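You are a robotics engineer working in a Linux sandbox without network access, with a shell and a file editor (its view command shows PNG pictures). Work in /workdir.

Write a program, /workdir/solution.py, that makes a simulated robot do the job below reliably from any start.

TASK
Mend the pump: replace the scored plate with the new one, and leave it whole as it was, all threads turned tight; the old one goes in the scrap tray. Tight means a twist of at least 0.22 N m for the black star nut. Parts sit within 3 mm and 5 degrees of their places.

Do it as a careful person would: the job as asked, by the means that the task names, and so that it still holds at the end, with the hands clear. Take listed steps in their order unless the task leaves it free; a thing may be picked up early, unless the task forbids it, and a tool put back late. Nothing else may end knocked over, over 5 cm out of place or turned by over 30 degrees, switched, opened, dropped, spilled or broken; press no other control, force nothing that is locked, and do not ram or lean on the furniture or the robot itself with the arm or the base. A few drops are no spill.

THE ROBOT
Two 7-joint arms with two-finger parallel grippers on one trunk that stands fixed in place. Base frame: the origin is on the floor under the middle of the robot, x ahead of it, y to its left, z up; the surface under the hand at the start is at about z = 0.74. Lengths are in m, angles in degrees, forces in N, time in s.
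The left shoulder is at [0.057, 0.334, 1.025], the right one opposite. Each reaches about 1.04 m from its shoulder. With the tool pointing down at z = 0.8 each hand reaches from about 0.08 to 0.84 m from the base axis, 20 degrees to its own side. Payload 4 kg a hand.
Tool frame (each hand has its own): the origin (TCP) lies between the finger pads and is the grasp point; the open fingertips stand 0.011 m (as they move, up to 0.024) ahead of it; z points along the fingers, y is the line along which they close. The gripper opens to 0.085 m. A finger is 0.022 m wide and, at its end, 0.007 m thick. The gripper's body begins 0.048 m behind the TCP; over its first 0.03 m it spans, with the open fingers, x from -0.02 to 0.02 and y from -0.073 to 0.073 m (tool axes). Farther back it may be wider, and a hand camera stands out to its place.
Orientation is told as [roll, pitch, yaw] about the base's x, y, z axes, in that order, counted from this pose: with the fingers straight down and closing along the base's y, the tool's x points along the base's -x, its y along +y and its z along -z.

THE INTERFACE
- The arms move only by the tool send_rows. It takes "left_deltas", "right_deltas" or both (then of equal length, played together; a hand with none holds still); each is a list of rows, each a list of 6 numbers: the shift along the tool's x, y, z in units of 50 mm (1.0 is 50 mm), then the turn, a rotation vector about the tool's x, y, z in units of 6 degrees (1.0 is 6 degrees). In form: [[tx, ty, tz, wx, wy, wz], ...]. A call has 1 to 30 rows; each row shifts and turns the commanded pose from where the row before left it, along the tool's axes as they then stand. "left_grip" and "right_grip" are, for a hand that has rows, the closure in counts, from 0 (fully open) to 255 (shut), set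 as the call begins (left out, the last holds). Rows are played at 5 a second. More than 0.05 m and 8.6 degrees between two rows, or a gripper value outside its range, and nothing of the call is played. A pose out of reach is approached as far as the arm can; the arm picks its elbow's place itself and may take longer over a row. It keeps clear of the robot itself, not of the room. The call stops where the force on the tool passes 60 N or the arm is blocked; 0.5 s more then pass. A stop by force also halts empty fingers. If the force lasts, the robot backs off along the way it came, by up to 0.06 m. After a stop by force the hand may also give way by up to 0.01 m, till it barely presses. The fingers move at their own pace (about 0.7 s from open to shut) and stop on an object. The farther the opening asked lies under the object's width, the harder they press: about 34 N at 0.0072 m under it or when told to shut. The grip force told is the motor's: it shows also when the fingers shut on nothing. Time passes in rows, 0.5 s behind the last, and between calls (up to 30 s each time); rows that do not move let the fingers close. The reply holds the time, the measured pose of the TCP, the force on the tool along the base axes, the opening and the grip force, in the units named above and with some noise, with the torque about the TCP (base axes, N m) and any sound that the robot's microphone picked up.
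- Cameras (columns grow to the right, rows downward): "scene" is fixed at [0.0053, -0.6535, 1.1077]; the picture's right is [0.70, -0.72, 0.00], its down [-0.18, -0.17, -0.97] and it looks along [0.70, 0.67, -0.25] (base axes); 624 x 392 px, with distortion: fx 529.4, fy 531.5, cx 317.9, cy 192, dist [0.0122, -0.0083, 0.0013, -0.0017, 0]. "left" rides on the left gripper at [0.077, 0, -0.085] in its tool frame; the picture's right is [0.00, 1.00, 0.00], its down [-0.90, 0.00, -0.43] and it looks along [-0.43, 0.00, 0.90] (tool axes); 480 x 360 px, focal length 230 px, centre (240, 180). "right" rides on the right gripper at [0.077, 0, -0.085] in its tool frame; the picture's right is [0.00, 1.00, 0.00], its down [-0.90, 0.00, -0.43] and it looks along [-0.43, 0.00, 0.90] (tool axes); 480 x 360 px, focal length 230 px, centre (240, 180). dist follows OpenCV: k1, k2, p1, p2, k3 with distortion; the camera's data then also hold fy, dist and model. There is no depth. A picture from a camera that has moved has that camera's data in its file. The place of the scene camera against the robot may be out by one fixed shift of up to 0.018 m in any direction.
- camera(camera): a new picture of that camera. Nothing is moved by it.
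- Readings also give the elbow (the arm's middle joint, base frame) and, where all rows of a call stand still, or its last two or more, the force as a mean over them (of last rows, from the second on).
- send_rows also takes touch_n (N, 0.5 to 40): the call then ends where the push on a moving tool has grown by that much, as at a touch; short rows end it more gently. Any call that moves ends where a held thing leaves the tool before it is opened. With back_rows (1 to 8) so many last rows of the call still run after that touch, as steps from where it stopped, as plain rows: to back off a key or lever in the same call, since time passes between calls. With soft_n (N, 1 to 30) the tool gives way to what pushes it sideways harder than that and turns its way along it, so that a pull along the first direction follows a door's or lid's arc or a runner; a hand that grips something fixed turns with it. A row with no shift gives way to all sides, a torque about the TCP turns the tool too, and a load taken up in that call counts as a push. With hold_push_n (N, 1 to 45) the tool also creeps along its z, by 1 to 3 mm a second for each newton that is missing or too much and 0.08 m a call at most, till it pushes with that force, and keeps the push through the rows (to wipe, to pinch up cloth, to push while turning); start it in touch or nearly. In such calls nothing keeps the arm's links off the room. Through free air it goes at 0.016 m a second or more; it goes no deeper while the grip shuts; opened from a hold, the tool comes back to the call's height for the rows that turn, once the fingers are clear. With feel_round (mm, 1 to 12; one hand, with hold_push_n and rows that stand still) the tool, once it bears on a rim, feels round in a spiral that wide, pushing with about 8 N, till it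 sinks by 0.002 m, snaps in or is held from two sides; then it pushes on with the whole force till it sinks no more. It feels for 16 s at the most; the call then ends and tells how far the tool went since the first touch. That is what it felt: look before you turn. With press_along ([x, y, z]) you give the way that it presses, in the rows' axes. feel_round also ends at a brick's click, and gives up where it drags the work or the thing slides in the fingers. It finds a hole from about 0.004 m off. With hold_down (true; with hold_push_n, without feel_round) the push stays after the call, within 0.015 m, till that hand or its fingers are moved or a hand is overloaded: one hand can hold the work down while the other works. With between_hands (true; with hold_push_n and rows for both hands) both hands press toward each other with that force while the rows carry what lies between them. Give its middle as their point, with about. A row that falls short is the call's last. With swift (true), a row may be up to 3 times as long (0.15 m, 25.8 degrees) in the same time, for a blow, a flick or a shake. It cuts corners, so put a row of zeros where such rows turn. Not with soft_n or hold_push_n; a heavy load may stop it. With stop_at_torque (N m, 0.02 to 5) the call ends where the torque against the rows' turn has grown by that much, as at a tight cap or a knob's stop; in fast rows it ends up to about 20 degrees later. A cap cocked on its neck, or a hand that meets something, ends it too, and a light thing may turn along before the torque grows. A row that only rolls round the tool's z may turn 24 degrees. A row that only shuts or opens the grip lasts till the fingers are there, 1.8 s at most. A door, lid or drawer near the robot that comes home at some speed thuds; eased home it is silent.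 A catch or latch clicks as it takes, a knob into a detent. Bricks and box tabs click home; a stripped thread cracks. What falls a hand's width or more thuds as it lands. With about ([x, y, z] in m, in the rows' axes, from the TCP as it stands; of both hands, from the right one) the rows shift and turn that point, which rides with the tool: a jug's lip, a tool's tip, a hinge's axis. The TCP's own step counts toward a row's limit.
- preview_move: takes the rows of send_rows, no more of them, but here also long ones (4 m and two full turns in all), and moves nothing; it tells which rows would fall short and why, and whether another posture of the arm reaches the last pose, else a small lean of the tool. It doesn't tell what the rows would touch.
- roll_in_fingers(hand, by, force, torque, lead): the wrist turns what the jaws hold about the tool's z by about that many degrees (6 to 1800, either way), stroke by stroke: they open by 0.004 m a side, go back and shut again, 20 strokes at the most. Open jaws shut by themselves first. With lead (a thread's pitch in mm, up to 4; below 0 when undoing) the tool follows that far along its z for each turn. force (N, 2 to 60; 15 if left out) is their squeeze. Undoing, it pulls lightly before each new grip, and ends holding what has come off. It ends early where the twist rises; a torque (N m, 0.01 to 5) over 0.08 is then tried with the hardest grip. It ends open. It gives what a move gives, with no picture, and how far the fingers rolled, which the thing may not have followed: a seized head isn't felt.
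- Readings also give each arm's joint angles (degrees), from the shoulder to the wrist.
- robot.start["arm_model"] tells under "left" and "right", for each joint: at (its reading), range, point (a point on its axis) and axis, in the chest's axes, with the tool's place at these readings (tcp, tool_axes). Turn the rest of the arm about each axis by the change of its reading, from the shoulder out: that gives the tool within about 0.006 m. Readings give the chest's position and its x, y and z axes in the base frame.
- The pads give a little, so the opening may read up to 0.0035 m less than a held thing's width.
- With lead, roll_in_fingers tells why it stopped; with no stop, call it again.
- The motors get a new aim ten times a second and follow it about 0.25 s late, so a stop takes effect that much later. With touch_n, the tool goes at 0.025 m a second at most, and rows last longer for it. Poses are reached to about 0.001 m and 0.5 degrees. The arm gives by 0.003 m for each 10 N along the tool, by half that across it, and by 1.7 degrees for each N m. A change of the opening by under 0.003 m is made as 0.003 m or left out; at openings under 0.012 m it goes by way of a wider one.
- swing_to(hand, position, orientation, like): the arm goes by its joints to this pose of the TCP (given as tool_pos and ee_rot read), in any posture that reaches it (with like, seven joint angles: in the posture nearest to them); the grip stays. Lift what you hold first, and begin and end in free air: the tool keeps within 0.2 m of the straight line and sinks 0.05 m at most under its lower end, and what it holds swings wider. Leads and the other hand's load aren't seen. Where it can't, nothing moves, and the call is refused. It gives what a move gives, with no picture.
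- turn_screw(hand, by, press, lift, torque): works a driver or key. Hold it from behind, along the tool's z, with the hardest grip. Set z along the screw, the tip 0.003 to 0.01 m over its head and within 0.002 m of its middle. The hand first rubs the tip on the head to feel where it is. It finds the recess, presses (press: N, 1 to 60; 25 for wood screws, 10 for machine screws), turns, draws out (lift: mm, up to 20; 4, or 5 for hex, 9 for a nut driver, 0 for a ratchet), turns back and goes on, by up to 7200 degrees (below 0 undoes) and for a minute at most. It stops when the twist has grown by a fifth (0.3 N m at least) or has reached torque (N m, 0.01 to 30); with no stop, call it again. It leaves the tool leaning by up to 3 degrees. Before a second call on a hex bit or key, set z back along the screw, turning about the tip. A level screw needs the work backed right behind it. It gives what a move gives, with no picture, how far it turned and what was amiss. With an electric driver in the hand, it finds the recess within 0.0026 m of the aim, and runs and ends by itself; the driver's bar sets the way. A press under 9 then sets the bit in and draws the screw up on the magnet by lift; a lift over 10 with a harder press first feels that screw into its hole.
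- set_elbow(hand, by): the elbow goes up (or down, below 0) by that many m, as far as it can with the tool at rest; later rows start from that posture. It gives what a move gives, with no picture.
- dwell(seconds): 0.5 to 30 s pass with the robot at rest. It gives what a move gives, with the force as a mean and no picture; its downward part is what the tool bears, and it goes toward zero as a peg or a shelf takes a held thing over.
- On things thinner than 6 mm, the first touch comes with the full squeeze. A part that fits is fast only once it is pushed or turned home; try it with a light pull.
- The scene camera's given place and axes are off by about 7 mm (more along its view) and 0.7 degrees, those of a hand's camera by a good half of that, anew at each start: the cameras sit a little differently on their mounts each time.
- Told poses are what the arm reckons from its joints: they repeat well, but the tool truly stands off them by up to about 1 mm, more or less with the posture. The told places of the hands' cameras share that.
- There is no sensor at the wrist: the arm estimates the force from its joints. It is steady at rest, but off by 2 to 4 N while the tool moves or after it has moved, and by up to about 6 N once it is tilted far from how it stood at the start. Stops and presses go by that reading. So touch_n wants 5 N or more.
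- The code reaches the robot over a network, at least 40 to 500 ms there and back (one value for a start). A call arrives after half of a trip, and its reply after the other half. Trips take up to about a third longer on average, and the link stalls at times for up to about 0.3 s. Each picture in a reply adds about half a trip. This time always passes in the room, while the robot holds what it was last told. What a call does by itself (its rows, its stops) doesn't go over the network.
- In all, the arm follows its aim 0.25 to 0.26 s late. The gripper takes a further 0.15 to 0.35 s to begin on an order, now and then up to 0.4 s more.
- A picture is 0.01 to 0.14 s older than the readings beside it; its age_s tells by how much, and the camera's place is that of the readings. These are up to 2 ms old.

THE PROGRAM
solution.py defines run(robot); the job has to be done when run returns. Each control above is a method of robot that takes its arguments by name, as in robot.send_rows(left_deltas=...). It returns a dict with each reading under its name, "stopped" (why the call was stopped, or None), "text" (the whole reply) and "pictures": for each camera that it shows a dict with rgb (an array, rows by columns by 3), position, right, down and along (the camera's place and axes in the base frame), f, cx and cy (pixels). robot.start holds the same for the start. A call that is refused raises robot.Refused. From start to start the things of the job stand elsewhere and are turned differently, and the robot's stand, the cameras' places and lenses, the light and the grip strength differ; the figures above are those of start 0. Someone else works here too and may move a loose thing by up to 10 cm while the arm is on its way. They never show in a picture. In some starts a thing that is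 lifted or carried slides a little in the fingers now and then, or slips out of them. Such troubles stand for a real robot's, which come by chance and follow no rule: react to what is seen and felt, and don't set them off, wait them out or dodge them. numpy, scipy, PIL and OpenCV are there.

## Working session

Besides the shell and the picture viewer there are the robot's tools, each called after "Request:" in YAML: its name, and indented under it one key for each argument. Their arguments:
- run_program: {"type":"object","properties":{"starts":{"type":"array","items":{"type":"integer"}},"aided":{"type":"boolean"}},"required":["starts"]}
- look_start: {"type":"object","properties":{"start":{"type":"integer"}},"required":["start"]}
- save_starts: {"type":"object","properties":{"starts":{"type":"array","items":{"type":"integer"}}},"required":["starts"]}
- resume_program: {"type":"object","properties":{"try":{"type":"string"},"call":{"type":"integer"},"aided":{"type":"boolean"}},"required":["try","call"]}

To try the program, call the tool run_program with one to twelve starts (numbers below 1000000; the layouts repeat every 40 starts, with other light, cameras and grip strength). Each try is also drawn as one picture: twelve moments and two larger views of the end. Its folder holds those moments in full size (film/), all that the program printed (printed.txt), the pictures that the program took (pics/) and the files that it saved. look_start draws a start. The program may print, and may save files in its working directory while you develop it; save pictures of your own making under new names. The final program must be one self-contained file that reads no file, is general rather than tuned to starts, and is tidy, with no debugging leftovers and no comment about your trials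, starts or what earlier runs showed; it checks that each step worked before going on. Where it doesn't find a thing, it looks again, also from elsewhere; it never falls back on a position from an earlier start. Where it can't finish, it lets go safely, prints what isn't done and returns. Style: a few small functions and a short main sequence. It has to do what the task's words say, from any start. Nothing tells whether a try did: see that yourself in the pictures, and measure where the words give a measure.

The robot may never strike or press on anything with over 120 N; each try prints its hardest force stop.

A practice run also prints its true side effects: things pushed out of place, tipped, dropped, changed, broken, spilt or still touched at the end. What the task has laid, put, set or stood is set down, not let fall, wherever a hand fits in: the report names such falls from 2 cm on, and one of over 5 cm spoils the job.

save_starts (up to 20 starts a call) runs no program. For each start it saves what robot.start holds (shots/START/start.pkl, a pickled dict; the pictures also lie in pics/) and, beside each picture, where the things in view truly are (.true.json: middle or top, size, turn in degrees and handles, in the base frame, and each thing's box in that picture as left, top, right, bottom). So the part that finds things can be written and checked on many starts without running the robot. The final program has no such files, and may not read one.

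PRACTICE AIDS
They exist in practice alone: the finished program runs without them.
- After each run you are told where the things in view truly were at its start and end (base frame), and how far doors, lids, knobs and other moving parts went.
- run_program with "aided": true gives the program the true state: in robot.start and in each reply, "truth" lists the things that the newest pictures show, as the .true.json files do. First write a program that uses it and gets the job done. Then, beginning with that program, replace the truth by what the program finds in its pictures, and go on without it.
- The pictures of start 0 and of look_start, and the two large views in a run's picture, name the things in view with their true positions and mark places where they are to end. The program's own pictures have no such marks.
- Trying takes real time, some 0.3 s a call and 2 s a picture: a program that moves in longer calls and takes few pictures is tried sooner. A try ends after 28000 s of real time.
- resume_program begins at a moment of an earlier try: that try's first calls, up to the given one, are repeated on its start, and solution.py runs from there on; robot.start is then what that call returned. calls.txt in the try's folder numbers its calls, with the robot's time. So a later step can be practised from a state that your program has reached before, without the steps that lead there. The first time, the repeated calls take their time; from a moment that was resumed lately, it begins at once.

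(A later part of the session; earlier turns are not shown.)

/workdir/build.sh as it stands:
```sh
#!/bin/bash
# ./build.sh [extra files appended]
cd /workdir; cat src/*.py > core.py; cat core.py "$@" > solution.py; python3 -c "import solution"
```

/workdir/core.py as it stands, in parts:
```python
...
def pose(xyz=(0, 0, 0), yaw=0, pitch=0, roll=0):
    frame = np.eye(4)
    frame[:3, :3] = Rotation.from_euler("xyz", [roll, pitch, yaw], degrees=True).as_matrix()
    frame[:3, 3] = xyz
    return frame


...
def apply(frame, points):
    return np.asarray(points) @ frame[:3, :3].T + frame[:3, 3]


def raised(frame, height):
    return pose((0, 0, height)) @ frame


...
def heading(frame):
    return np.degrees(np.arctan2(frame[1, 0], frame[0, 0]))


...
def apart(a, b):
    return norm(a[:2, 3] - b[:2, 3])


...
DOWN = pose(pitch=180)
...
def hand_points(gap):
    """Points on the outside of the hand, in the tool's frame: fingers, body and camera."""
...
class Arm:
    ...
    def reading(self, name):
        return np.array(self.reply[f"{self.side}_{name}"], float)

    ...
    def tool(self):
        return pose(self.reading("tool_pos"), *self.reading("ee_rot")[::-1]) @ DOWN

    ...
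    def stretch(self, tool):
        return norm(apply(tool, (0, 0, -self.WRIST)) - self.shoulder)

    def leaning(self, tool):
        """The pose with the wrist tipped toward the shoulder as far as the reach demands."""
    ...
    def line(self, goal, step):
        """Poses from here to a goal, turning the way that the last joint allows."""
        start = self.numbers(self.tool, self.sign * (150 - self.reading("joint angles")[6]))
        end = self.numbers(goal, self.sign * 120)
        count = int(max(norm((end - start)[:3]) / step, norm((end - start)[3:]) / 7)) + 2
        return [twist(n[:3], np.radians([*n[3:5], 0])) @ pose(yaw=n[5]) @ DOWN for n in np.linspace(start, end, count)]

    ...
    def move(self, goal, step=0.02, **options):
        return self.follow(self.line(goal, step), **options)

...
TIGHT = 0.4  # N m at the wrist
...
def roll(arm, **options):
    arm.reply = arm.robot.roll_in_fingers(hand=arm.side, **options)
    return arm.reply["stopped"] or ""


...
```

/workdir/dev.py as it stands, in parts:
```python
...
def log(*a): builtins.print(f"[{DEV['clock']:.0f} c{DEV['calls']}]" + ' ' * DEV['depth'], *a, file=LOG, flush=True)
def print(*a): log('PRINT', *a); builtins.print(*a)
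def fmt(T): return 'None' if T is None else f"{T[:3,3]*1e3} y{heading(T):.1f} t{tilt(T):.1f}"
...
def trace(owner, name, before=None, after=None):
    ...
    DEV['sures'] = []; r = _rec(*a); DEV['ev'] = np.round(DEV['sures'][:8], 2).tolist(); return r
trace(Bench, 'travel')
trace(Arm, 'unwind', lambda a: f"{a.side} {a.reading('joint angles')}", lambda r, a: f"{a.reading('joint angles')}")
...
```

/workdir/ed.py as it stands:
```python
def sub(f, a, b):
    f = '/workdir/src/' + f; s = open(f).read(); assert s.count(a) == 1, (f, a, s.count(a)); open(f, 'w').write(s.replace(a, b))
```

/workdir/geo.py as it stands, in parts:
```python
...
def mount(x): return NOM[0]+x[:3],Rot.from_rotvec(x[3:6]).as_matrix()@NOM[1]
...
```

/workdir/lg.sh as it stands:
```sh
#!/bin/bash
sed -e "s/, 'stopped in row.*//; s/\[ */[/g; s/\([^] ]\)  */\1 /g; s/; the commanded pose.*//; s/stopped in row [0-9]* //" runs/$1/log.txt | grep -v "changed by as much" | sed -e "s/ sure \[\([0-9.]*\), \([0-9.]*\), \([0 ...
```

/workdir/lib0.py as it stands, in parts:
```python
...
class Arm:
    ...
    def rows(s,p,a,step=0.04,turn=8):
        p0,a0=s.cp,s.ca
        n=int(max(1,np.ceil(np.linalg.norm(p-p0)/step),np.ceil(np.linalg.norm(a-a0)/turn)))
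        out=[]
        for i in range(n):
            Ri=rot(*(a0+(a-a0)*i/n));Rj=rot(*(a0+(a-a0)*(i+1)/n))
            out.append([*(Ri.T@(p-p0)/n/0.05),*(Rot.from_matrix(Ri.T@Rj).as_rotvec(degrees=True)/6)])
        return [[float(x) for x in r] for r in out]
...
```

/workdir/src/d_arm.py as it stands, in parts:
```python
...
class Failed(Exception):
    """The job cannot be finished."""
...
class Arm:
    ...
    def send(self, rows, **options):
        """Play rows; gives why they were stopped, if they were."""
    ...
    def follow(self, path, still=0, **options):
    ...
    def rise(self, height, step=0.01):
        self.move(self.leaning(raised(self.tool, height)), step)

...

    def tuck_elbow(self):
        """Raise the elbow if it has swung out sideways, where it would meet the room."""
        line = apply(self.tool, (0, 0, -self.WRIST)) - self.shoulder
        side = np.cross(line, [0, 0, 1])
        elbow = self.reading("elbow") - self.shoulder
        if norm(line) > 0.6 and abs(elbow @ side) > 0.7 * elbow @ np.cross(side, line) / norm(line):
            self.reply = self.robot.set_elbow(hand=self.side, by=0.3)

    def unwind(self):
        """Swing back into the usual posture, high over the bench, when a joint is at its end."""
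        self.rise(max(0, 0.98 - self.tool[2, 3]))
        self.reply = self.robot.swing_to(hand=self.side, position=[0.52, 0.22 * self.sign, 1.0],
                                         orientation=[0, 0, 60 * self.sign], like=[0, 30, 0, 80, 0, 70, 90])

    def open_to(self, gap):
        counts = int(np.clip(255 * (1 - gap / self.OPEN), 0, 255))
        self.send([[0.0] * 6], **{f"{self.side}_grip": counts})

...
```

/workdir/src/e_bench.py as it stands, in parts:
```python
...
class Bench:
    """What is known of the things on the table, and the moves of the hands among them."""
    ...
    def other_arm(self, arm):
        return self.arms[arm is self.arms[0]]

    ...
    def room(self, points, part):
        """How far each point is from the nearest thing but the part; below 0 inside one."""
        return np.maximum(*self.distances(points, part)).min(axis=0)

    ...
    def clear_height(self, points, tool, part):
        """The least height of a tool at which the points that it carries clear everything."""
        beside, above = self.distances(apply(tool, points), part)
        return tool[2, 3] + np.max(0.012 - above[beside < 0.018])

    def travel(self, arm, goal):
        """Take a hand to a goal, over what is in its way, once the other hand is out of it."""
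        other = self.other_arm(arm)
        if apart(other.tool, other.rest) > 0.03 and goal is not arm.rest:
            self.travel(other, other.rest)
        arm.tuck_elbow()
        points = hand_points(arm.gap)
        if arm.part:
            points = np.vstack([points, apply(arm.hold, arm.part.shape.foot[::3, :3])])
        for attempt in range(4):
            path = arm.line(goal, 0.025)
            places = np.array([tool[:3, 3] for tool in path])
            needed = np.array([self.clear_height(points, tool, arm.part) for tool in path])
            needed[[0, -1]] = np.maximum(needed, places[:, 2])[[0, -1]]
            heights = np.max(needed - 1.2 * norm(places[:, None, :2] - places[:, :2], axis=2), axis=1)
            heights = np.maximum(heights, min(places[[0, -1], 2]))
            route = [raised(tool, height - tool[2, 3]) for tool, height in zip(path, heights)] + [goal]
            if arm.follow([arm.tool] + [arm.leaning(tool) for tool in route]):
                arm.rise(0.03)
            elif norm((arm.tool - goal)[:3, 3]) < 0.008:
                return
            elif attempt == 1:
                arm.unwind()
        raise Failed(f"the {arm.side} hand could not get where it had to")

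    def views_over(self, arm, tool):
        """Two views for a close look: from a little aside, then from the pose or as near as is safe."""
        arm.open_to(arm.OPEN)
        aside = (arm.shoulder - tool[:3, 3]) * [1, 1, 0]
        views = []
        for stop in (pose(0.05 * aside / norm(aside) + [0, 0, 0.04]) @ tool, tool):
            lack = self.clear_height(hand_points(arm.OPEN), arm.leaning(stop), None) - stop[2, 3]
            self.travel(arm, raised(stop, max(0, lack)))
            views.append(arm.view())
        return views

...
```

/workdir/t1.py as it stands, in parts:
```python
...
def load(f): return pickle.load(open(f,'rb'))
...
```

View /workdir/runs/017_start4/film.png

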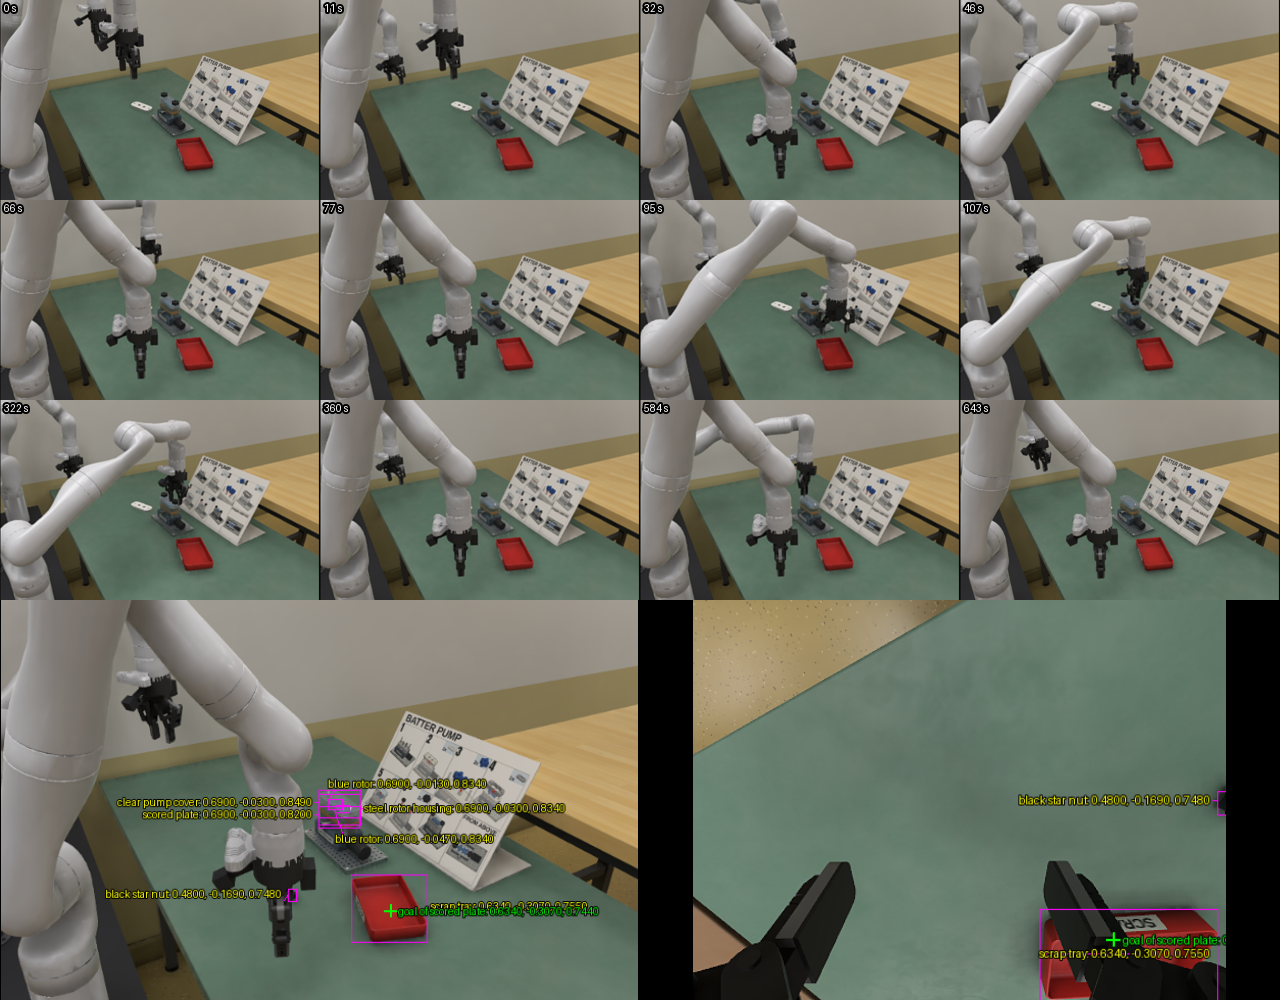

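```bash
cd /workdir && cat > x.py <<'E'

np.set_printoptions(suppress=True, precision=2, linewidth=250)
def run(robot):
    b=Bench(robot); a=b.arms[0]
    for j in robot.start['arm_model']['left']['joints'] if 'arm_model' in robot.start else []: print(j)
    def p(t): print(t, a.tool[:3,3], 'q', a.reading('joint angles').round(), 'el', a.reading('elbow'), 'st %.2f'%a.stretch(a.tool))
    p('start')
    a.reply=robot.set_elbow(hand='left',by=0.3); p('elb'); print(a.reply['text'][:200])
    for g in (pose((0.62,0.05,0.9),70)@DOWN, pose((0.55,0.08,0.88),80)@DOWN,pose((0.48,0.11,0.81),86)@DOWN):
        a.move(a.leaning(g),0.025); p('mv')
    for g in a.line(a.rest,0.06)[1::2]:
        s=a.move(g,0.025); p('rest')
        if s: print(s[:80]); break
    a.reply=robot.set_elbow(hand='left',by=0.3); p('elb')
E
./build.sh x.py; python3 -c "
import pickle,glob
d=pickle.load(open(sorted(glob.glob('shots/*/start.pkl'))[0],'rb'))
m=d['arm_model']['left'];print(m)"
```

```text
{'at': [-36.55, 27.29, -84.5, 89.35, 27.18, 88.07, 131.66], 'range': [[-175.0, 175.0], [-126.0, 126.0], [-175.0, 175.0], [2.0, 145.0], [-175.0, 175.0], [-117.0, 117.0], [-175.0, 175.0]], 'point': [[0.06, 0.33, -0.1284], [0.0568, 0.3343, 0.0], [0.1305, 0.3969, 0.187], [0.2038, 0.4505, 0.3768], [0.3384, 0.2912, 0.3727], [0.4087, 0.2121, 0.3691], [0.4086, 0.212, 0.2017]], 'axis': [[0.0, 0.0, -1.0], [-0.5955, 0.8034, 0.0], [0.3684, 0.2731, 0.8887], [0.6536, 0.6038, -0.4564], [0.6653, -0.7458, -0.0338], [0.7462, 0.6657, 0.0001], [-0.0001, 0.0002, -1.0]], 'slides': [False, False, False, False, False, False, False], 'tcp': [0.4085, 0.212, 0.0596], 'tool_axes': [[-1.0, -0.0014, 0.0001], [-0.0014, 1.0, 0.0002], [-0.0001, 0.0002, -1.0]]}
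```

Request:
resume_program:
  try: "017_start4"
  call: 99

```text
start 4: the program crashed; ended at 599 s after 0 calls; force stops 0; side effects: pump nut0 is still touched; picture: runs/018_start4/film.png
truly, at the start (base frame, m): new plate middle [0.638, 0.167, 0.745], turned -67.0 degrees; blue rotor middle [0.69, -0.013, 0.834], turned -90.0 degrees; blue rotor middle [0.69, -0.047, 0.834], turned -45.0 degrees; steel rotor housing middle [0.69, -0.03, 0.834], turned -90.0 degrees; clear pump cover middle [0.69, -0.03, 0.849], turned -90.0 degrees; black star nut middle [0.69, 0.02, 0.863], turned -90.0 degrees; black star nut middle [0.69, -0.08, 0.863], turned -90.0 degrees; scored plate middle [0.69, -0.03, 0.82], turned -90.0 degrees; pump scrap top [0.634, -0.307, 0.744], turned -110.0 degrees; scrap tray middle [0.634, -0.307, 0.755], turned -110.0 degrees
truly, at the end (base frame, m): new plate middle [0.638, 0.167, 0.745], turned -67.0 degrees; blue rotor middle [0.69, -0.013, 0.834], turned -90.0 degrees; blue rotor middle [0.69, -0.047, 0.834], turned -45.0 degrees; steel rotor housing middle [0.69, -0.03, 0.834], turned -90.0 degrees; clear pump cover middle [0.69, -0.03, 0.849], turned -90.0 degrees; black star nut middle [0.687, 0.021, 0.893], turned 0.0 degrees; black star nut middle [0.48, -0.169, 0.748], turned -121.0 degrees; scored plate middle [0.69, -0.03, 0.82], turned -90.0 degrees; pump scrap top [0.634, -0.307, 0.744], turned -110.0 degrees; batter pump leaflet middle [0.918, -0.132, 0.873], turned -88.0 degrees; scrap tray middle [0.634, -0.307, 0.755], turned -110.0 degrees
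Traceback (most recent call last):
  File "solution.py", line 1133, in run
    for j in robot.start['arm_model']['left']['joints'] if 'arm_model' in robot.start else []: print(j)
             ~~~~~~~~~~~~~~~~~~~~~~~~~~~~~~~~^^^^^^^^^^
KeyError: 'joints'
```

```bash
cd /workdir && sed -i '/arm_model/d' x.py && ./build.sh x.py
```

```text
(no output)
```

Request:
resume_program:
  try: "017_start4"
  call: 99

```text
start 4: the program ran to its end; ended at 616 s after 9 calls; force stops 0; side effects: pump nut0 is still touched; picture: runs/019_start4/film.png
truly, at the start (base frame, m): new plate middle [0.638, 0.167, 0.745], turned -67.0 degrees; blue rotor middle [0.69, -0.013, 0.834], turned -90.0 degrees; blue rotor middle [0.69, -0.047, 0.834], turned -45.0 degrees; steel rotor housing middle [0.69, -0.03, 0.834], turned -90.0 degrees; clear pump cover middle [0.69, -0.03, 0.849], turned -90.0 degrees; black star nut middle [0.69, 0.02, 0.863], turned -90.0 degrees; black star nut middle [0.69, -0.08, 0.863], turned -90.0 degrees; scored plate middle [0.69, -0.03, 0.82], turned -90.0 degrees; pump scrap top [0.634, -0.307, 0.744], turned -110.0 degrees; scrap tray middle [0.634, -0.307, 0.755], turned -110.0 degrees
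truly, at the end (base frame, m): new plate middle [0.638, 0.167, 0.745], turned -67.0 degrees; blue rotor middle [0.69, -0.013, 0.834], turned -90.0 degrees; blue rotor middle [0.69, -0.047, 0.834], turned -45.0 degrees; steel rotor housing middle [0.69, -0.03, 0.834], turned -90.0 degrees; clear pump cover middle [0.69, -0.03, 0.849], turned -90.0 degrees; black star nut middle [0.404, 0.286, 0.829], turned 82.0 degrees; black star nut middle [0.48, -0.169, 0.748], turned -121.0 degrees; scored plate middle [0.69, -0.03, 0.82], turned -90.0 degrees; pump scrap top [0.634, -0.307, 0.744], turned -110.0 degrees; scrap tray middle [0.634, -0.307, 0.755], turned -110.0 degrees
start [0.69 0.02 0.91] q [  18.   77. -100.   21.   95.  105.  176.] el [0.45 0.21 1.13] st 0.73
elb [0.69 0.02 0.91] q [  18.   77. -100.   21.   95.  105.  176.] el [0.45 0.21 1.13] st 0.73
clock: 600.1
left_tool_pos: [0.6868, 0.0215, 0.9122]
left_ee_rot: [0.5, -0.8, -35.1]
left_wrist_force: [-1.5, 2.0, -0.3]
left_wrist_torque: [-0.17, -0.1, 0.05]
left_finger_gap: 0.0325
left_gripper_for
mv [0.62 0.05 0.9 ] q [  4.  76. -95.  53.  81. 103.  51.] el [0.47 0.31 1.14] st 0.66
mv [0.55 0.08 0.88] q [ -5.  75. -95.  77.  76.  98.  27.] el [0.46 0.38 1.14] st 0.58
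mv [0.48 0.11 0.81] q [-11.  79. -92.  97.  79.  91.   8.] el [0.46 0.42 1.11] st 0.49
rest [0.47 0.14 0.82] q [-16.  79. -94. 102.  78.  92.  14.] el [0.45 0.45 1.11] st 0.47
rest [0.44 0.2  0.83] q [-25.  79. -99. 112.  77.  94.  27.] el [0.43 0.52 1.11] st 0.42
rest [0.41 0.26 0.84] q [ -34.   79. -104.  118.   74.   97.   42.] el [0.39 0.57 1.11] st 0.39
rest [0.4  0.29 0.85] q [ -38.   79. -105.  120.   73.   98.   49.] el [0.38 0.59 1.11] st 0.38
stopped in row 3 (left hand): the arm was blocked (forearm on something outside)
elb [0.4  0.29 0.85] q [-13.  26. -26. 121.  19.  38. 106.] el [0.23 0.38 1.41] st 0.38
```

```bash
cd /workdir && python3 - <<'E'
from ed import sub
s=open('src/d_arm.py').read()
i=s.index('    def tuck_elbow'); j=s.index('    def unwind')
s=s[:i]+'''    def elbow_out(self):
        """Whether the elbow is low and has swung out sideways, where it would meet the room."""
        line = apply(self.tool, (0, 0, -self.WRIST)) - self.shoulder
        side = np.cross(line, [0, 0, 1])
        elbow = self.reading("elbow") - self.shoulder
        return elbow[2] < 0.355 and abs(elbow @ side) > 0.7 * elbow @ np.cross(side, line) / norm(line)

    def tuck_elbow(self):
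        if self.elbow_out():
            self.reply = self.robot.set_elbow(hand=self.side, by=min(0.3, 1.41 - self.reading("elbow")[2]))

'''+s[j:]
open('src/d_arm.py','w').write(s)
s=open('src/e_bench.py').read()
i=s.index('    def travel'); j=s.index('    def views_over')
s=s[:i]+'''    def route(self, arm, goal):
        """Poses from a hand to a goal, over what is in its way."""
        points = hand_points(arm.gap)
        if arm.part:
            points = np.vstack([points, apply(arm.hold, arm.part.shape.foot[::3, :3])])
        path = arm.line(goal, 0.025)
        places = np.array([tool[:3, 3] for tool in path])
        needed = np.array([self.clear_height(points, tool, arm.part) for tool in path])
        needed[[0, -1]] = np.maximum(needed, places[:, 2])[[0, -1]]
        heights = np.max(needed - 1.2 * norm(places[:, None, :2] - places[:, :2], axis=2), axis=1)
        heights = np.maximum(heights, min(places[[0, -1], 2]))
        path = [raised(tool, height - tool[2, 3]) for tool, height in zip(path, heights)] + [goal]
        return [arm.tool] + [arm.leaning(tool) for tool in path]

    def travel(self, arm, goal):
        """Take a hand to a goal, once the other hand is out of its way."""
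        other = self.other_arm(arm)
        if apart(other.tool, other.rest) > 0.03 and goal is not arm.rest:
            self.travel(other, other.rest)
        arm.tuck_elbow()
        if arm.elbow_out():  # a joint at its end holds it there until the hand has moved
            arm.follow(self.route(arm, goal)[:8])
        for attempt in range(4):
            arm.tuck_elbow()
            if arm.follow(self.route(arm, goal)):
                arm.rise(0.03)
            elif norm((arm.tool - goal)[:3, 3]) < 0.008:
                return
            elif attempt == 1:
                arm.unwind()
        raise Failed(f"the {arm.side} hand could not get where it had to")

'''+s[j:]
open('src/e_bench.py','w').write(s)
s=open('dev.py').read()
s=s.replace("trace(Bench, 'travel')","""def _tv(r, b, a, g):
    e = a.reading('elbow'); q = a.reading('joint angles')
    if abs(e[1]) > 0.5 or abs(q[[0, 2, 4, 6]]).max() > 165: return f"ELBOW {a.side} {e*1e3} q{q.round()} at {fmt(a.tool)}"
trace(Bench, 'travel', after=_tv)""")
open('dev.py','w').write(s)
E
grep -n "roll_in\|lower" runs/017_start3/log.txt | tail -8 | cut -c1-250
cat > x.py <<'E'

np.set_printoptions(suppress=True, precision=2, linewidth=250)
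def run(robot):
    b=Bench(robot); a=b.arms[0]
    def p(t): print(t, 'q7 %.1f'%a.reading('joint angles')[6], 'yaw %.1f'%heading(a.tool@DOWN), 'Tz %.3f'%a.reading('wrist_torque')[2], 'gap %.1f'%(a.gap*1e3), a.reading('gripper_force'), a.reply.get('heard',''))
    p('start')
    a.open_to(0); a.send([[0.]*6]*3); p('shut')
    for i in range(14):
        a.send([[0,0,0,0,0,1.5/6]]+[[0.]*6]*3); p(i)
    a.open_to(0.045)
E
./build.sh x.py
```

```text
137:[1075 c424]  > lower above 7.5 off [ 0.2 -0.5] yaw -0.1 F [-0.1 -1.6  0.1]
139:[1165 c426]    * roll_in_fingers {'hand': 'left', 'by': 1800, 'lead': 1, 'force': 20, 'torque': 0.4} {'fingers rolled': 781.0, 'strokes': 6}
140:[1226 c427]    * roll_in_fingers {'hand': 'left', 'by': 1800, 'lead': 1, 'force': 20, 'torque': 0.4} {'fingers rolled': 720.0, 'strokes': 5}
141:[1296 c428]    * roll_in_fingers {'hand': 'left', 'by': 1800, 'lead': 1, 'force': 20, 'torque': 0.4} {'stopped': 'the twist at the wrist rose to the torque asked for', 'fingers rolled': 682.0, 'strokes': 6}
149:[1335 c457]  > lower above 5.3 off [ 0.3 -0.8] yaw -0.0 F [ 0.3 -1.6  0.9]
150:[1398 c458]    * roll_in_fingers {'hand': 'left', 'by': 1800, 'lead': 1, 'force': 20, 'torque': 0.4} {'fingers rolled': 780.0, 'strokes': 5}
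151:[1461 c459]    * roll_in_fingers {'hand': 'left', 'by': 1800, 'lead': 1, 'force': 20, 'torque': 0.4} {'fingers rolled': 720.0, 'strokes': 5}
152:[1531 c460]    * roll_in_fingers {'hand': 'left', 'by': 1800, 'lead': 1, 'force': 20, 'torque': 0.4} {'stopped': 'the twist at the wrist rose to the torque asked for', 'fingers rolled': 681.0, 'strokes': 6}
```

Request:
resume_program:
  try: "017_start3"
  call: 428
  aided: true

```text
start 3: the program ran to its end; ended at 1324 s after 17 calls; force stops 0; side effects: none; picture: runs/020_start3/film.png
truly, at the start (base frame, m): new plate middle [0.679, 0.206, 0.745], turned -175.0 degrees; blue rotor middle [0.69, 0.087, 0.834], turned -90.0 degrees; blue rotor middle [0.69, 0.053, 0.834], turned -45.0 degrees; steel rotor housing middle [0.69, 0.07, 0.834], turned -90.0 degrees; clear pump cover middle [0.69, 0.07, 0.849], turned -90.0 degrees; black star nut middle [0.69, 0.12, 0.863], turned -90.0 degrees; black star nut middle [0.69, 0.02, 0.863], turned -90.0 degrees; scored plate middle [0.69, 0.07, 0.82], turned -90.0 degrees; pump scrap top [0.693, -0.204, 0.744], turned -59.0 degrees
truly, at the end (base frame, m): new plate middle [0.69, 0.069, 0.82], turned -90.0 degrees; blue rotor middle [0.69, 0.087, 0.834], turned -90.0 degrees; blue rotor middle [0.689, 0.053, 0.834], turned -45.0 degrees; steel rotor housing middle [0.691, 0.07, 0.834], turned -90.0 degrees; clear pump cover middle [0.69, 0.07, 0.849], turned -90.0 degrees; black star nut middle [0.54, 0.131, 0.748], turned 121.0 degrees; black star nut middle [0.69, 0.02, 0.863], turned 45.0 degrees; scored plate middle [0.695, -0.208, 0.749], turned -59.0 degrees; pump scrap top [0.693, -0.204, 0.744], turned -59.0 degrees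; batter pump leaflet middle [0.937, 0.041, 0.873], turned -89.0 degrees; scrap tray middle [0.693, -0.204, 0.755], turned -59.0 degrees
start q7 73.4 yaw 79.6 Tz -0.260 gap 48.1 0.1 
shut q7 73.3 yaw 79.7 Tz -0.280 gap 33.3 36.5 
0 q7 74.1 yaw 78.9 Tz 0.100 gap 33.3 36.9 
1 q7 75.5 yaw 77.4 Tz 0.140 gap 33.3 36.7 
2 q7 77.0 yaw 75.8 Tz 0.430 gap 33.3 36.7 
3 q7 78.7 yaw 74.1 Tz 0.280 gap 33.3 37.1 
4 q7 80.1 yaw 72.7 Tz 0.270 gap 33.5 36.7 
5 q7 81.6 yaw 71.2 Tz 0.360 gap 33.5 37.0 
6 q7 83.1 yaw 69.6 Tz 0.410 gap 33.5 36.5 
7 q7 84.9 yaw 67.9 Tz 0.390 gap 33.5 36.6 
8 q7 86.2 yaw 66.6 Tz 0.220 gap 33.5 37.1 
9 q7 88.0 yaw 64.8 Tz 0.320 gap 33.5 36.9 
10 q7 89.2 yaw 63.5 Tz 0.160 gap 33.5 37.1 
11 q7 90.8 yaw 62.0 Tz 0.300 gap 33.5 36.4 
12 q7 92.5 yaw 60.2 Tz 0.300 gap 33.5 36.6 
13 q7 93.8 yaw 58.9 Tz 0.310 gap 33.5 36.3
```

```bash
cd /workdir && cat > x.py <<'E'

np.set_printoptions(suppress=True, precision=2, linewidth=250)
def run(robot):
    b=Bench(robot); a=b.arms[0]
    def nut():
        t=robot.camera(camera='left')['truth']
        t=min((t for t in t if 'nut' in t['name']),key=lambda t:norm(np.array(t['centre'])-a.tool[:3,3]))
        return t['yaw']
    def tz():
        r=[]
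        for i in range(8): a.send([[0.]*6]*2); r.append(a.reading('wrist_torque')[2])
        return '%.2f(%.2f)'%(np.mean(r),np.std(r))
    print(roll(a,by=1800,lead=1,force=20,torque=0.03), a.reply['fingers rolled'], nut(), a.reading('joint angles')[6], tz())
    a.send([[0,0,0,0,0,-1]]*2); print('back', tz())
    out=[]
    for i in range(4): a.send([[0,0,0,0,0,.5]]); out.append(tz())
    print('free',out)
    a.open_to(0)
    for i in range(26):
        a.send([[0,0,0,0,0,.5]]); h=a.reply.get('heard',''); print(i,'hand %.1f'%heading(a.tool@DOWN),'nut',nut(),tz(),'gap %.1f'%(a.gap*1e3),h)
    a.open_to(0.045)
E
./build.sh x.py
```

```text
(no output)
```

Request:
resume_program:
  try: "017_start3"
  call: 427
  aided: true

```text
start 3: the program ran to its end; ended at 1589 s after 317 calls; force stops 0; side effects: none; picture: runs/021_start3/film.png
truly, at the start (base frame, m): new plate middle [0.679, 0.206, 0.745], turned -175.0 degrees; blue rotor middle [0.69, 0.087, 0.834], turned -90.0 degrees; blue rotor middle [0.69, 0.053, 0.834], turned -45.0 degrees; steel rotor housing middle [0.69, 0.07, 0.834], turned -90.0 degrees; clear pump cover middle [0.69, 0.07, 0.849], turned -90.0 degrees; black star nut middle [0.69, 0.12, 0.863], turned -90.0 degrees; black star nut middle [0.69, 0.02, 0.863], turned -90.0 degrees; scored plate middle [0.69, 0.07, 0.82], turned -90.0 degrees; pump scrap top [0.693, -0.204, 0.744], turned -59.0 degrees
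truly, at the end (base frame, m): new plate middle [0.69, 0.069, 0.82], turned -90.0 degrees; blue rotor middle [0.69, 0.087, 0.834], turned -90.0 degrees; blue rotor middle [0.689, 0.053, 0.834], turned -45.0 degrees; steel rotor housing middle [0.691, 0.07, 0.834], turned -90.0 degrees; clear pump cover middle [0.69, 0.07, 0.849], turned -90.0 degrees; black star nut middle [0.54, 0.131, 0.748], turned 121.0 degrees; black star nut middle [0.69, 0.02, 0.864], turned 126.0 degrees; scored plate middle [0.695, -0.208, 0.749], turned -59.0 degrees; pump scrap top [0.693, -0.204, 0.744], turned -59.0 degrees; batter pump leaflet middle [0.937, 0.041, 0.873], turned -89.0 degrees; scrap tray middle [0.693, -0.204, 0.755], turned -59.0 degrees
the twist at the wrist rose to the torque asked for 181.0 -157.0 -14.3 -0.00(0.00)
back -0.02(0.00)
free ['-0.18(0.00)', '0.07(0.00)', '0.09(0.00)', '0.15(0.00)']
0 hand 165.5 nut -160.0 0.02(0.01) gap 32.5 
1 hand 162.6 nut -163.0 0.03(0.01) gap 32.5 
2 hand 159.7 nut -166.0 -0.16(0.01) gap 32.5 
3 hand 156.6 nut -169.0 -0.12(0.02) gap 32.5 
4 hand 153.4 nut -172.0 -0.06(0.01) gap 32.5 
5 hand 150.8 nut -174.0 -0.13(0.02) gap 32.5 
6 hand 147.7 nut -177.0 0.04(0.00) gap 32.0 
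7 hand 144.4 nut 180.0 -0.06(0.00) gap 32.0 
8 hand 141.5 nut 177.0 -0.11(0.01) gap 32.0 
9 hand 138.6 nut 174.0 -0.02(0.00) gap 32.0 
10 hand 135.5 nut 171.0 -0.11(0.00) gap 32.0 
11 hand 132.7 nut 168.0 -0.15(0.00) gap 32.0 
12 hand 129.5 nut 165.0 0.00(0.00) gap 32.0 
13 hand 126.4 nut 162.0 0.12(0.00) gap 32.0 
14 hand 123.7 nut 159.0 0.04(0.00) gap 32.0 
15 hand 120.6 nut 156.0 -0.04(0.01) gap 32.0 
16 hand 117.6 nut 153.0 0.03(0.01) gap 32.0 
17 hand 114.4 nut 150.0 -0.03(0.00) gap 32.0 
18 hand 111.6 nut 147.0 0.12(0.00) gap 32.0 
19 hand 108.6 nut 144.0 -0.07(0.01) gap 32.0 
20 hand 105.5 nut 141.0 0.01(0.01) gap 32.0 
21 hand 102.7 nut 138.0 0.10(0.00) gap 32.0 
22 hand 99.5 nut 135.0 0.15(0.00) gap 32.0 
23 hand 96.3 nut 132.0 0.10(0.02) gap 32.0 
24 hand 93.6 nut 129.0 -0.07(0.01) gap 32.0 
25 hand 90.5 nut 126.0 0.05(0.01) gap 32.0
```

```bash
cd /workdir && cat > x.py <<'E'

np.set_printoptions(suppress=True, precision=2, linewidth=250)
def run(robot):
    b=Bench(robot); a=b.arms[0]
    def nut():
        t=robot.camera(camera='left')['truth']
        t=min((t for t in t if 'nut' in t['name']),key=lambda t:norm(np.array(t['centre'])-a.tool[:3,3]))
        return t['yaw']
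    print(nut())
    print(roll(a,by=560,lead=1,force=20), a.reply['fingers rolled'], nut(), a.reading('joint angles')[6])
    while a.reading('joint angles')[6]>0: a.send([[0,0,0,0,0,-1]]*10)
    a.open_to(0)
    while (nut()-53)%360>50: a.send([[0,0,0,0,0,1]]*2)
    for i in range(22):
        r=[];h=''
        for k in range(5):
            a.send([[0,0,0,0,0,1/6]]); r.append(a.reading('wrist_torque')[2]); h+=str(a.reply.get('heard') or '')
        print(i,'hand %.1f'%heading(a.tool@DOWN),'nut',nut(),'T %.2f'%np.mean(r),'gap %.1f'%(a.gap*1e3),h)
    a.open_to(0.045)
E
./build.sh x.py
```

```text
(no output)
```

Request:
resume_program:
  try: "017_start3"
  call: 427
  aided: true

```text
start 3: the program ran to its end; ended at 1412 s after 154 calls; force stops 0; side effects: none; picture: runs/022_start3/film.png
truly, at the start (base frame, m): new plate middle [0.679, 0.206, 0.745], turned -175.0 degrees; blue rotor middle [0.69, 0.087, 0.834], turned -90.0 degrees; blue rotor middle [0.69, 0.053, 0.834], turned -45.0 degrees; steel rotor housing middle [0.69, 0.07, 0.834], turned -90.0 degrees; clear pump cover middle [0.69, 0.07, 0.849], turned -90.0 degrees; black star nut middle [0.69, 0.12, 0.863], turned -90.0 degrees; black star nut middle [0.69, 0.02, 0.863], turned -90.0 degrees; scored plate middle [0.69, 0.07, 0.82], turned -90.0 degrees; pump scrap top [0.693, -0.204, 0.744], turned -59.0 degrees
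truly, at the end (base frame, m): new plate middle [0.69, 0.069, 0.82], turned -90.0 degrees; blue rotor middle [0.69, 0.087, 0.834], turned -90.0 degrees; blue rotor middle [0.689, 0.053, 0.834], turned -45.0 degrees; steel rotor housing middle [0.691, 0.07, 0.834], turned -90.0 degrees; clear pump cover middle [0.69, 0.07, 0.849], turned -90.0 degrees; black star nut middle [0.69, 0.02, 0.863], turned 35.0 degrees; scored plate middle [0.695, -0.208, 0.749], turned -59.0 degrees; pump scrap top [0.693, -0.204, 0.744], turned -59.0 degrees; batter pump leaflet middle [0.937, 0.041, 0.873], turned -89.0 degrees; scrap tray middle [0.693, -0.204, 0.755], turned -59.0 degrees
33.0
 560.0 -168.0 -2.7
0 hand 56.2 nut 92.0 T 0.03 gap 32.0 
1 hand 51.3 nut 87.0 T 0.07 gap 32.0 
2 hand 46.5 nut 82.0 T 0.08 gap 32.0 
3 hand 41.2 nut 77.0 T 0.20 gap 32.0 
4 hand 36.5 nut 73.0 T 0.25 gap 32.0 
5 hand 31.5 nut 68.0 T 0.21 gap 32.0 
6 hand 26.4 nut 63.0 T 0.36 gap 32.5 
7 hand 21.8 nut 59.0 T 0.29 gap 32.5 
8 hand 16.9 nut 55.0 T 0.31 gap 32.5 
9 hand 11.8 nut 50.0 T 0.35 gap 32.5 
10 hand 7.0 nut 46.0 T 0.63 gap 32.5 
11 hand 2.2 nut 42.0 T 0.47 gap 32.8 
12 hand -3.0 nut 39.0 T 0.59 gap 32.8 
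13 hand -8.0 nut 38.0 T 0.55 gap 33.3 
14 hand -13.0 nut 37.0 T 0.43 gap 33.5 
15 hand -18.3 nut 36.0 T 0.45 gap 33.5 
16 hand -23.4 nut 36.0 T 0.20 gap 33.5 
17 hand -28.7 nut 36.0 T 0.14 gap 33.3 
18 hand -33.5 nut 36.0 T -0.01 gap 32.5 
19 hand -36.2 nut 36.0 T 0.02 gap 32.0 
20 hand -38.0 nut 35.0 T 0.15 gap 32.5 
21 hand -39.4 nut 35.0 T 0.04 gap 32.5
```

```bash
cd /workdir
for s in 0 14 15 16; do echo "== $s"; ./lg.sh 017_start$s 150 | grep -B2 -A4 "slipped" | grep -v "held thing left\|> search" ; done; grep -h "held thing left" runs/017_start0/log.txt | head -1 | cut -c1-420
```

```text
== 0
[378 c97]  > pick gap 32.4
[384 c99]  !! travel Lost('it slipped out of the fingers')
[386 c100]  search star nut
[406 c112]   > look left star nut True v20 [569.1 143.5 755.5] y16.2 t0.0 s1.9,1.88 err[1.1 1.5 -0.5]
[406 c112] handle star nut left None
--
[644 c130]  > pick gap 32.0
[648 c132]  !! travel Lost('it slipped out of the fingers')
[650 c133]  search star nut
[664 c144]   > look left star nut True v25 [636. 175. 755.5] y25.3 t0.0 s1.86,1.85 err[1. 2. -0.5]
[664 c144] handle clear cover left None
== 14
[892 c238]  pick left grip [40. -0. 12.2] y-13 open 62
[907 c245]   !! pick Lost('it slipped out of the fingers')
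[910 c246]  search new plate
[930 c257]   > look left new plate True v41 [718.3 90.4 750.4] y166.4 t0.0 s1.96,1.96 err[0.3 -0.6 0.4]
[940 c264]  > look left new plate True v43 [718. 90.2 750.4] y166.3 t0.0 s1.96,1.97 err[0. -0.8 0.4]
== 15
[602 c120]  > pick gap 54.1
[604 c121]  !! travel Lost('it slipped out of the fingers')
[605 c122]  search clear cover
[625 c134]   > look left clear cover True v20 [589.4 71.4 752.4] y78.7 t0.0 s1.91,1.91 err[-0.6 0.4 0.4]
[625 c134] handle rotor housing left None
== 16
[1335 c447]  > pick gap 32.8
[1337 c448]  !! travel Lost('it slipped out of the fingers')
[1339 c449]  search star nut
[1361 c464]   > look left star nut True v77 [530. 39.1 755.1] y18.5 t0.0 s1.83,1.8 err[-0. 1.1 -0.9]
[1369 c471]  > look left star nut True v79 [529.9 38.7 755.7] y18.6 t0.0 s1.86,1.88 err[-0.1 0.7 -0.3]
--
[1381 c478]  > pick gap 32.8
[1382 c479]  !! travel Lost('it slipped out of the fingers')
[1384 c480]  search star nut
[1406 c495]   > look left star nut True v83 [526.4 43.5 755.6] y25.9 t0.0 s1.88,1.9 err[-0.6 0.5 -0.4]
[1414 c502]  > look left star nut True v85 [526.5 43.4 755.4] y26.1 t0.0 s1.95,1.95 err[-0.5 0.4 -0.6]
[384 c99]    * send_rows {} {'stopped': 'stopped in row 19 (left hand): the held thing left the tool; the commanded pose is now the measured one', 'stopped in row 19 (left hand)': 'the held thing left the tool; the commanded pose is now the measured one'}
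```

```bash
cd /workdir && cat > dev_inj.py <<'E'


# ======================= injected slips (dev only) =======================
import random
INJ = dict(left=None, n=0, rng=None)
P_DROP = {'star nut': 0.6, 'rotor': 0.35}
_pick = pick
def pick(bench, arm, part, tool, gap):
    if INJ['rng'] is None: INJ['rng'] = random.Random(int(arm.mount[0, 3] * 1e8) + SEED)
    rng = INJ['rng']
    tries = part.__dict__.setdefault('drops', 0)
    INJ['left'] = rng.randint(3, 32) if tries < 2 and rng.random() < P_DROP.get(part.name, 0.25) * (0.5 if tries else 1) else None
    return _pick(bench, arm, part, tool, gap)
_send = Arm.send
def send(arm, rows, **o):
    if arm.part and INJ['left'] is not None and not o and any(any(r) for r in rows):
        k = INJ['left']
        if k < len(rows):
            INJ['left'] = None; arm.part.drops += 1
            if k: _send(arm, rows[:k])
            log('INJECT drop', arm.part.name, fmt(arm.tool @ arm.hold))
            w = arm.part.shape.width + 0.012
            arm.reply = arm.robot.send_rows(**{f'{arm.side}_deltas': rows[k:k + 4], f'{arm.side}_grip': int(255 * (1 - w / arm.OPEN))})
            arm.reply = arm.robot.dwell(seconds=0.5)
            return _send(arm, [[0.0] * 6], **{f'{arm.side}_grip': 255})
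        INJ['left'] -= len(rows)
    return _send(arm, rows, **o)
Arm.send = send
SEED = 1
E
./build.sh dev.py dev_inj.py
```

```text
(no output)
```

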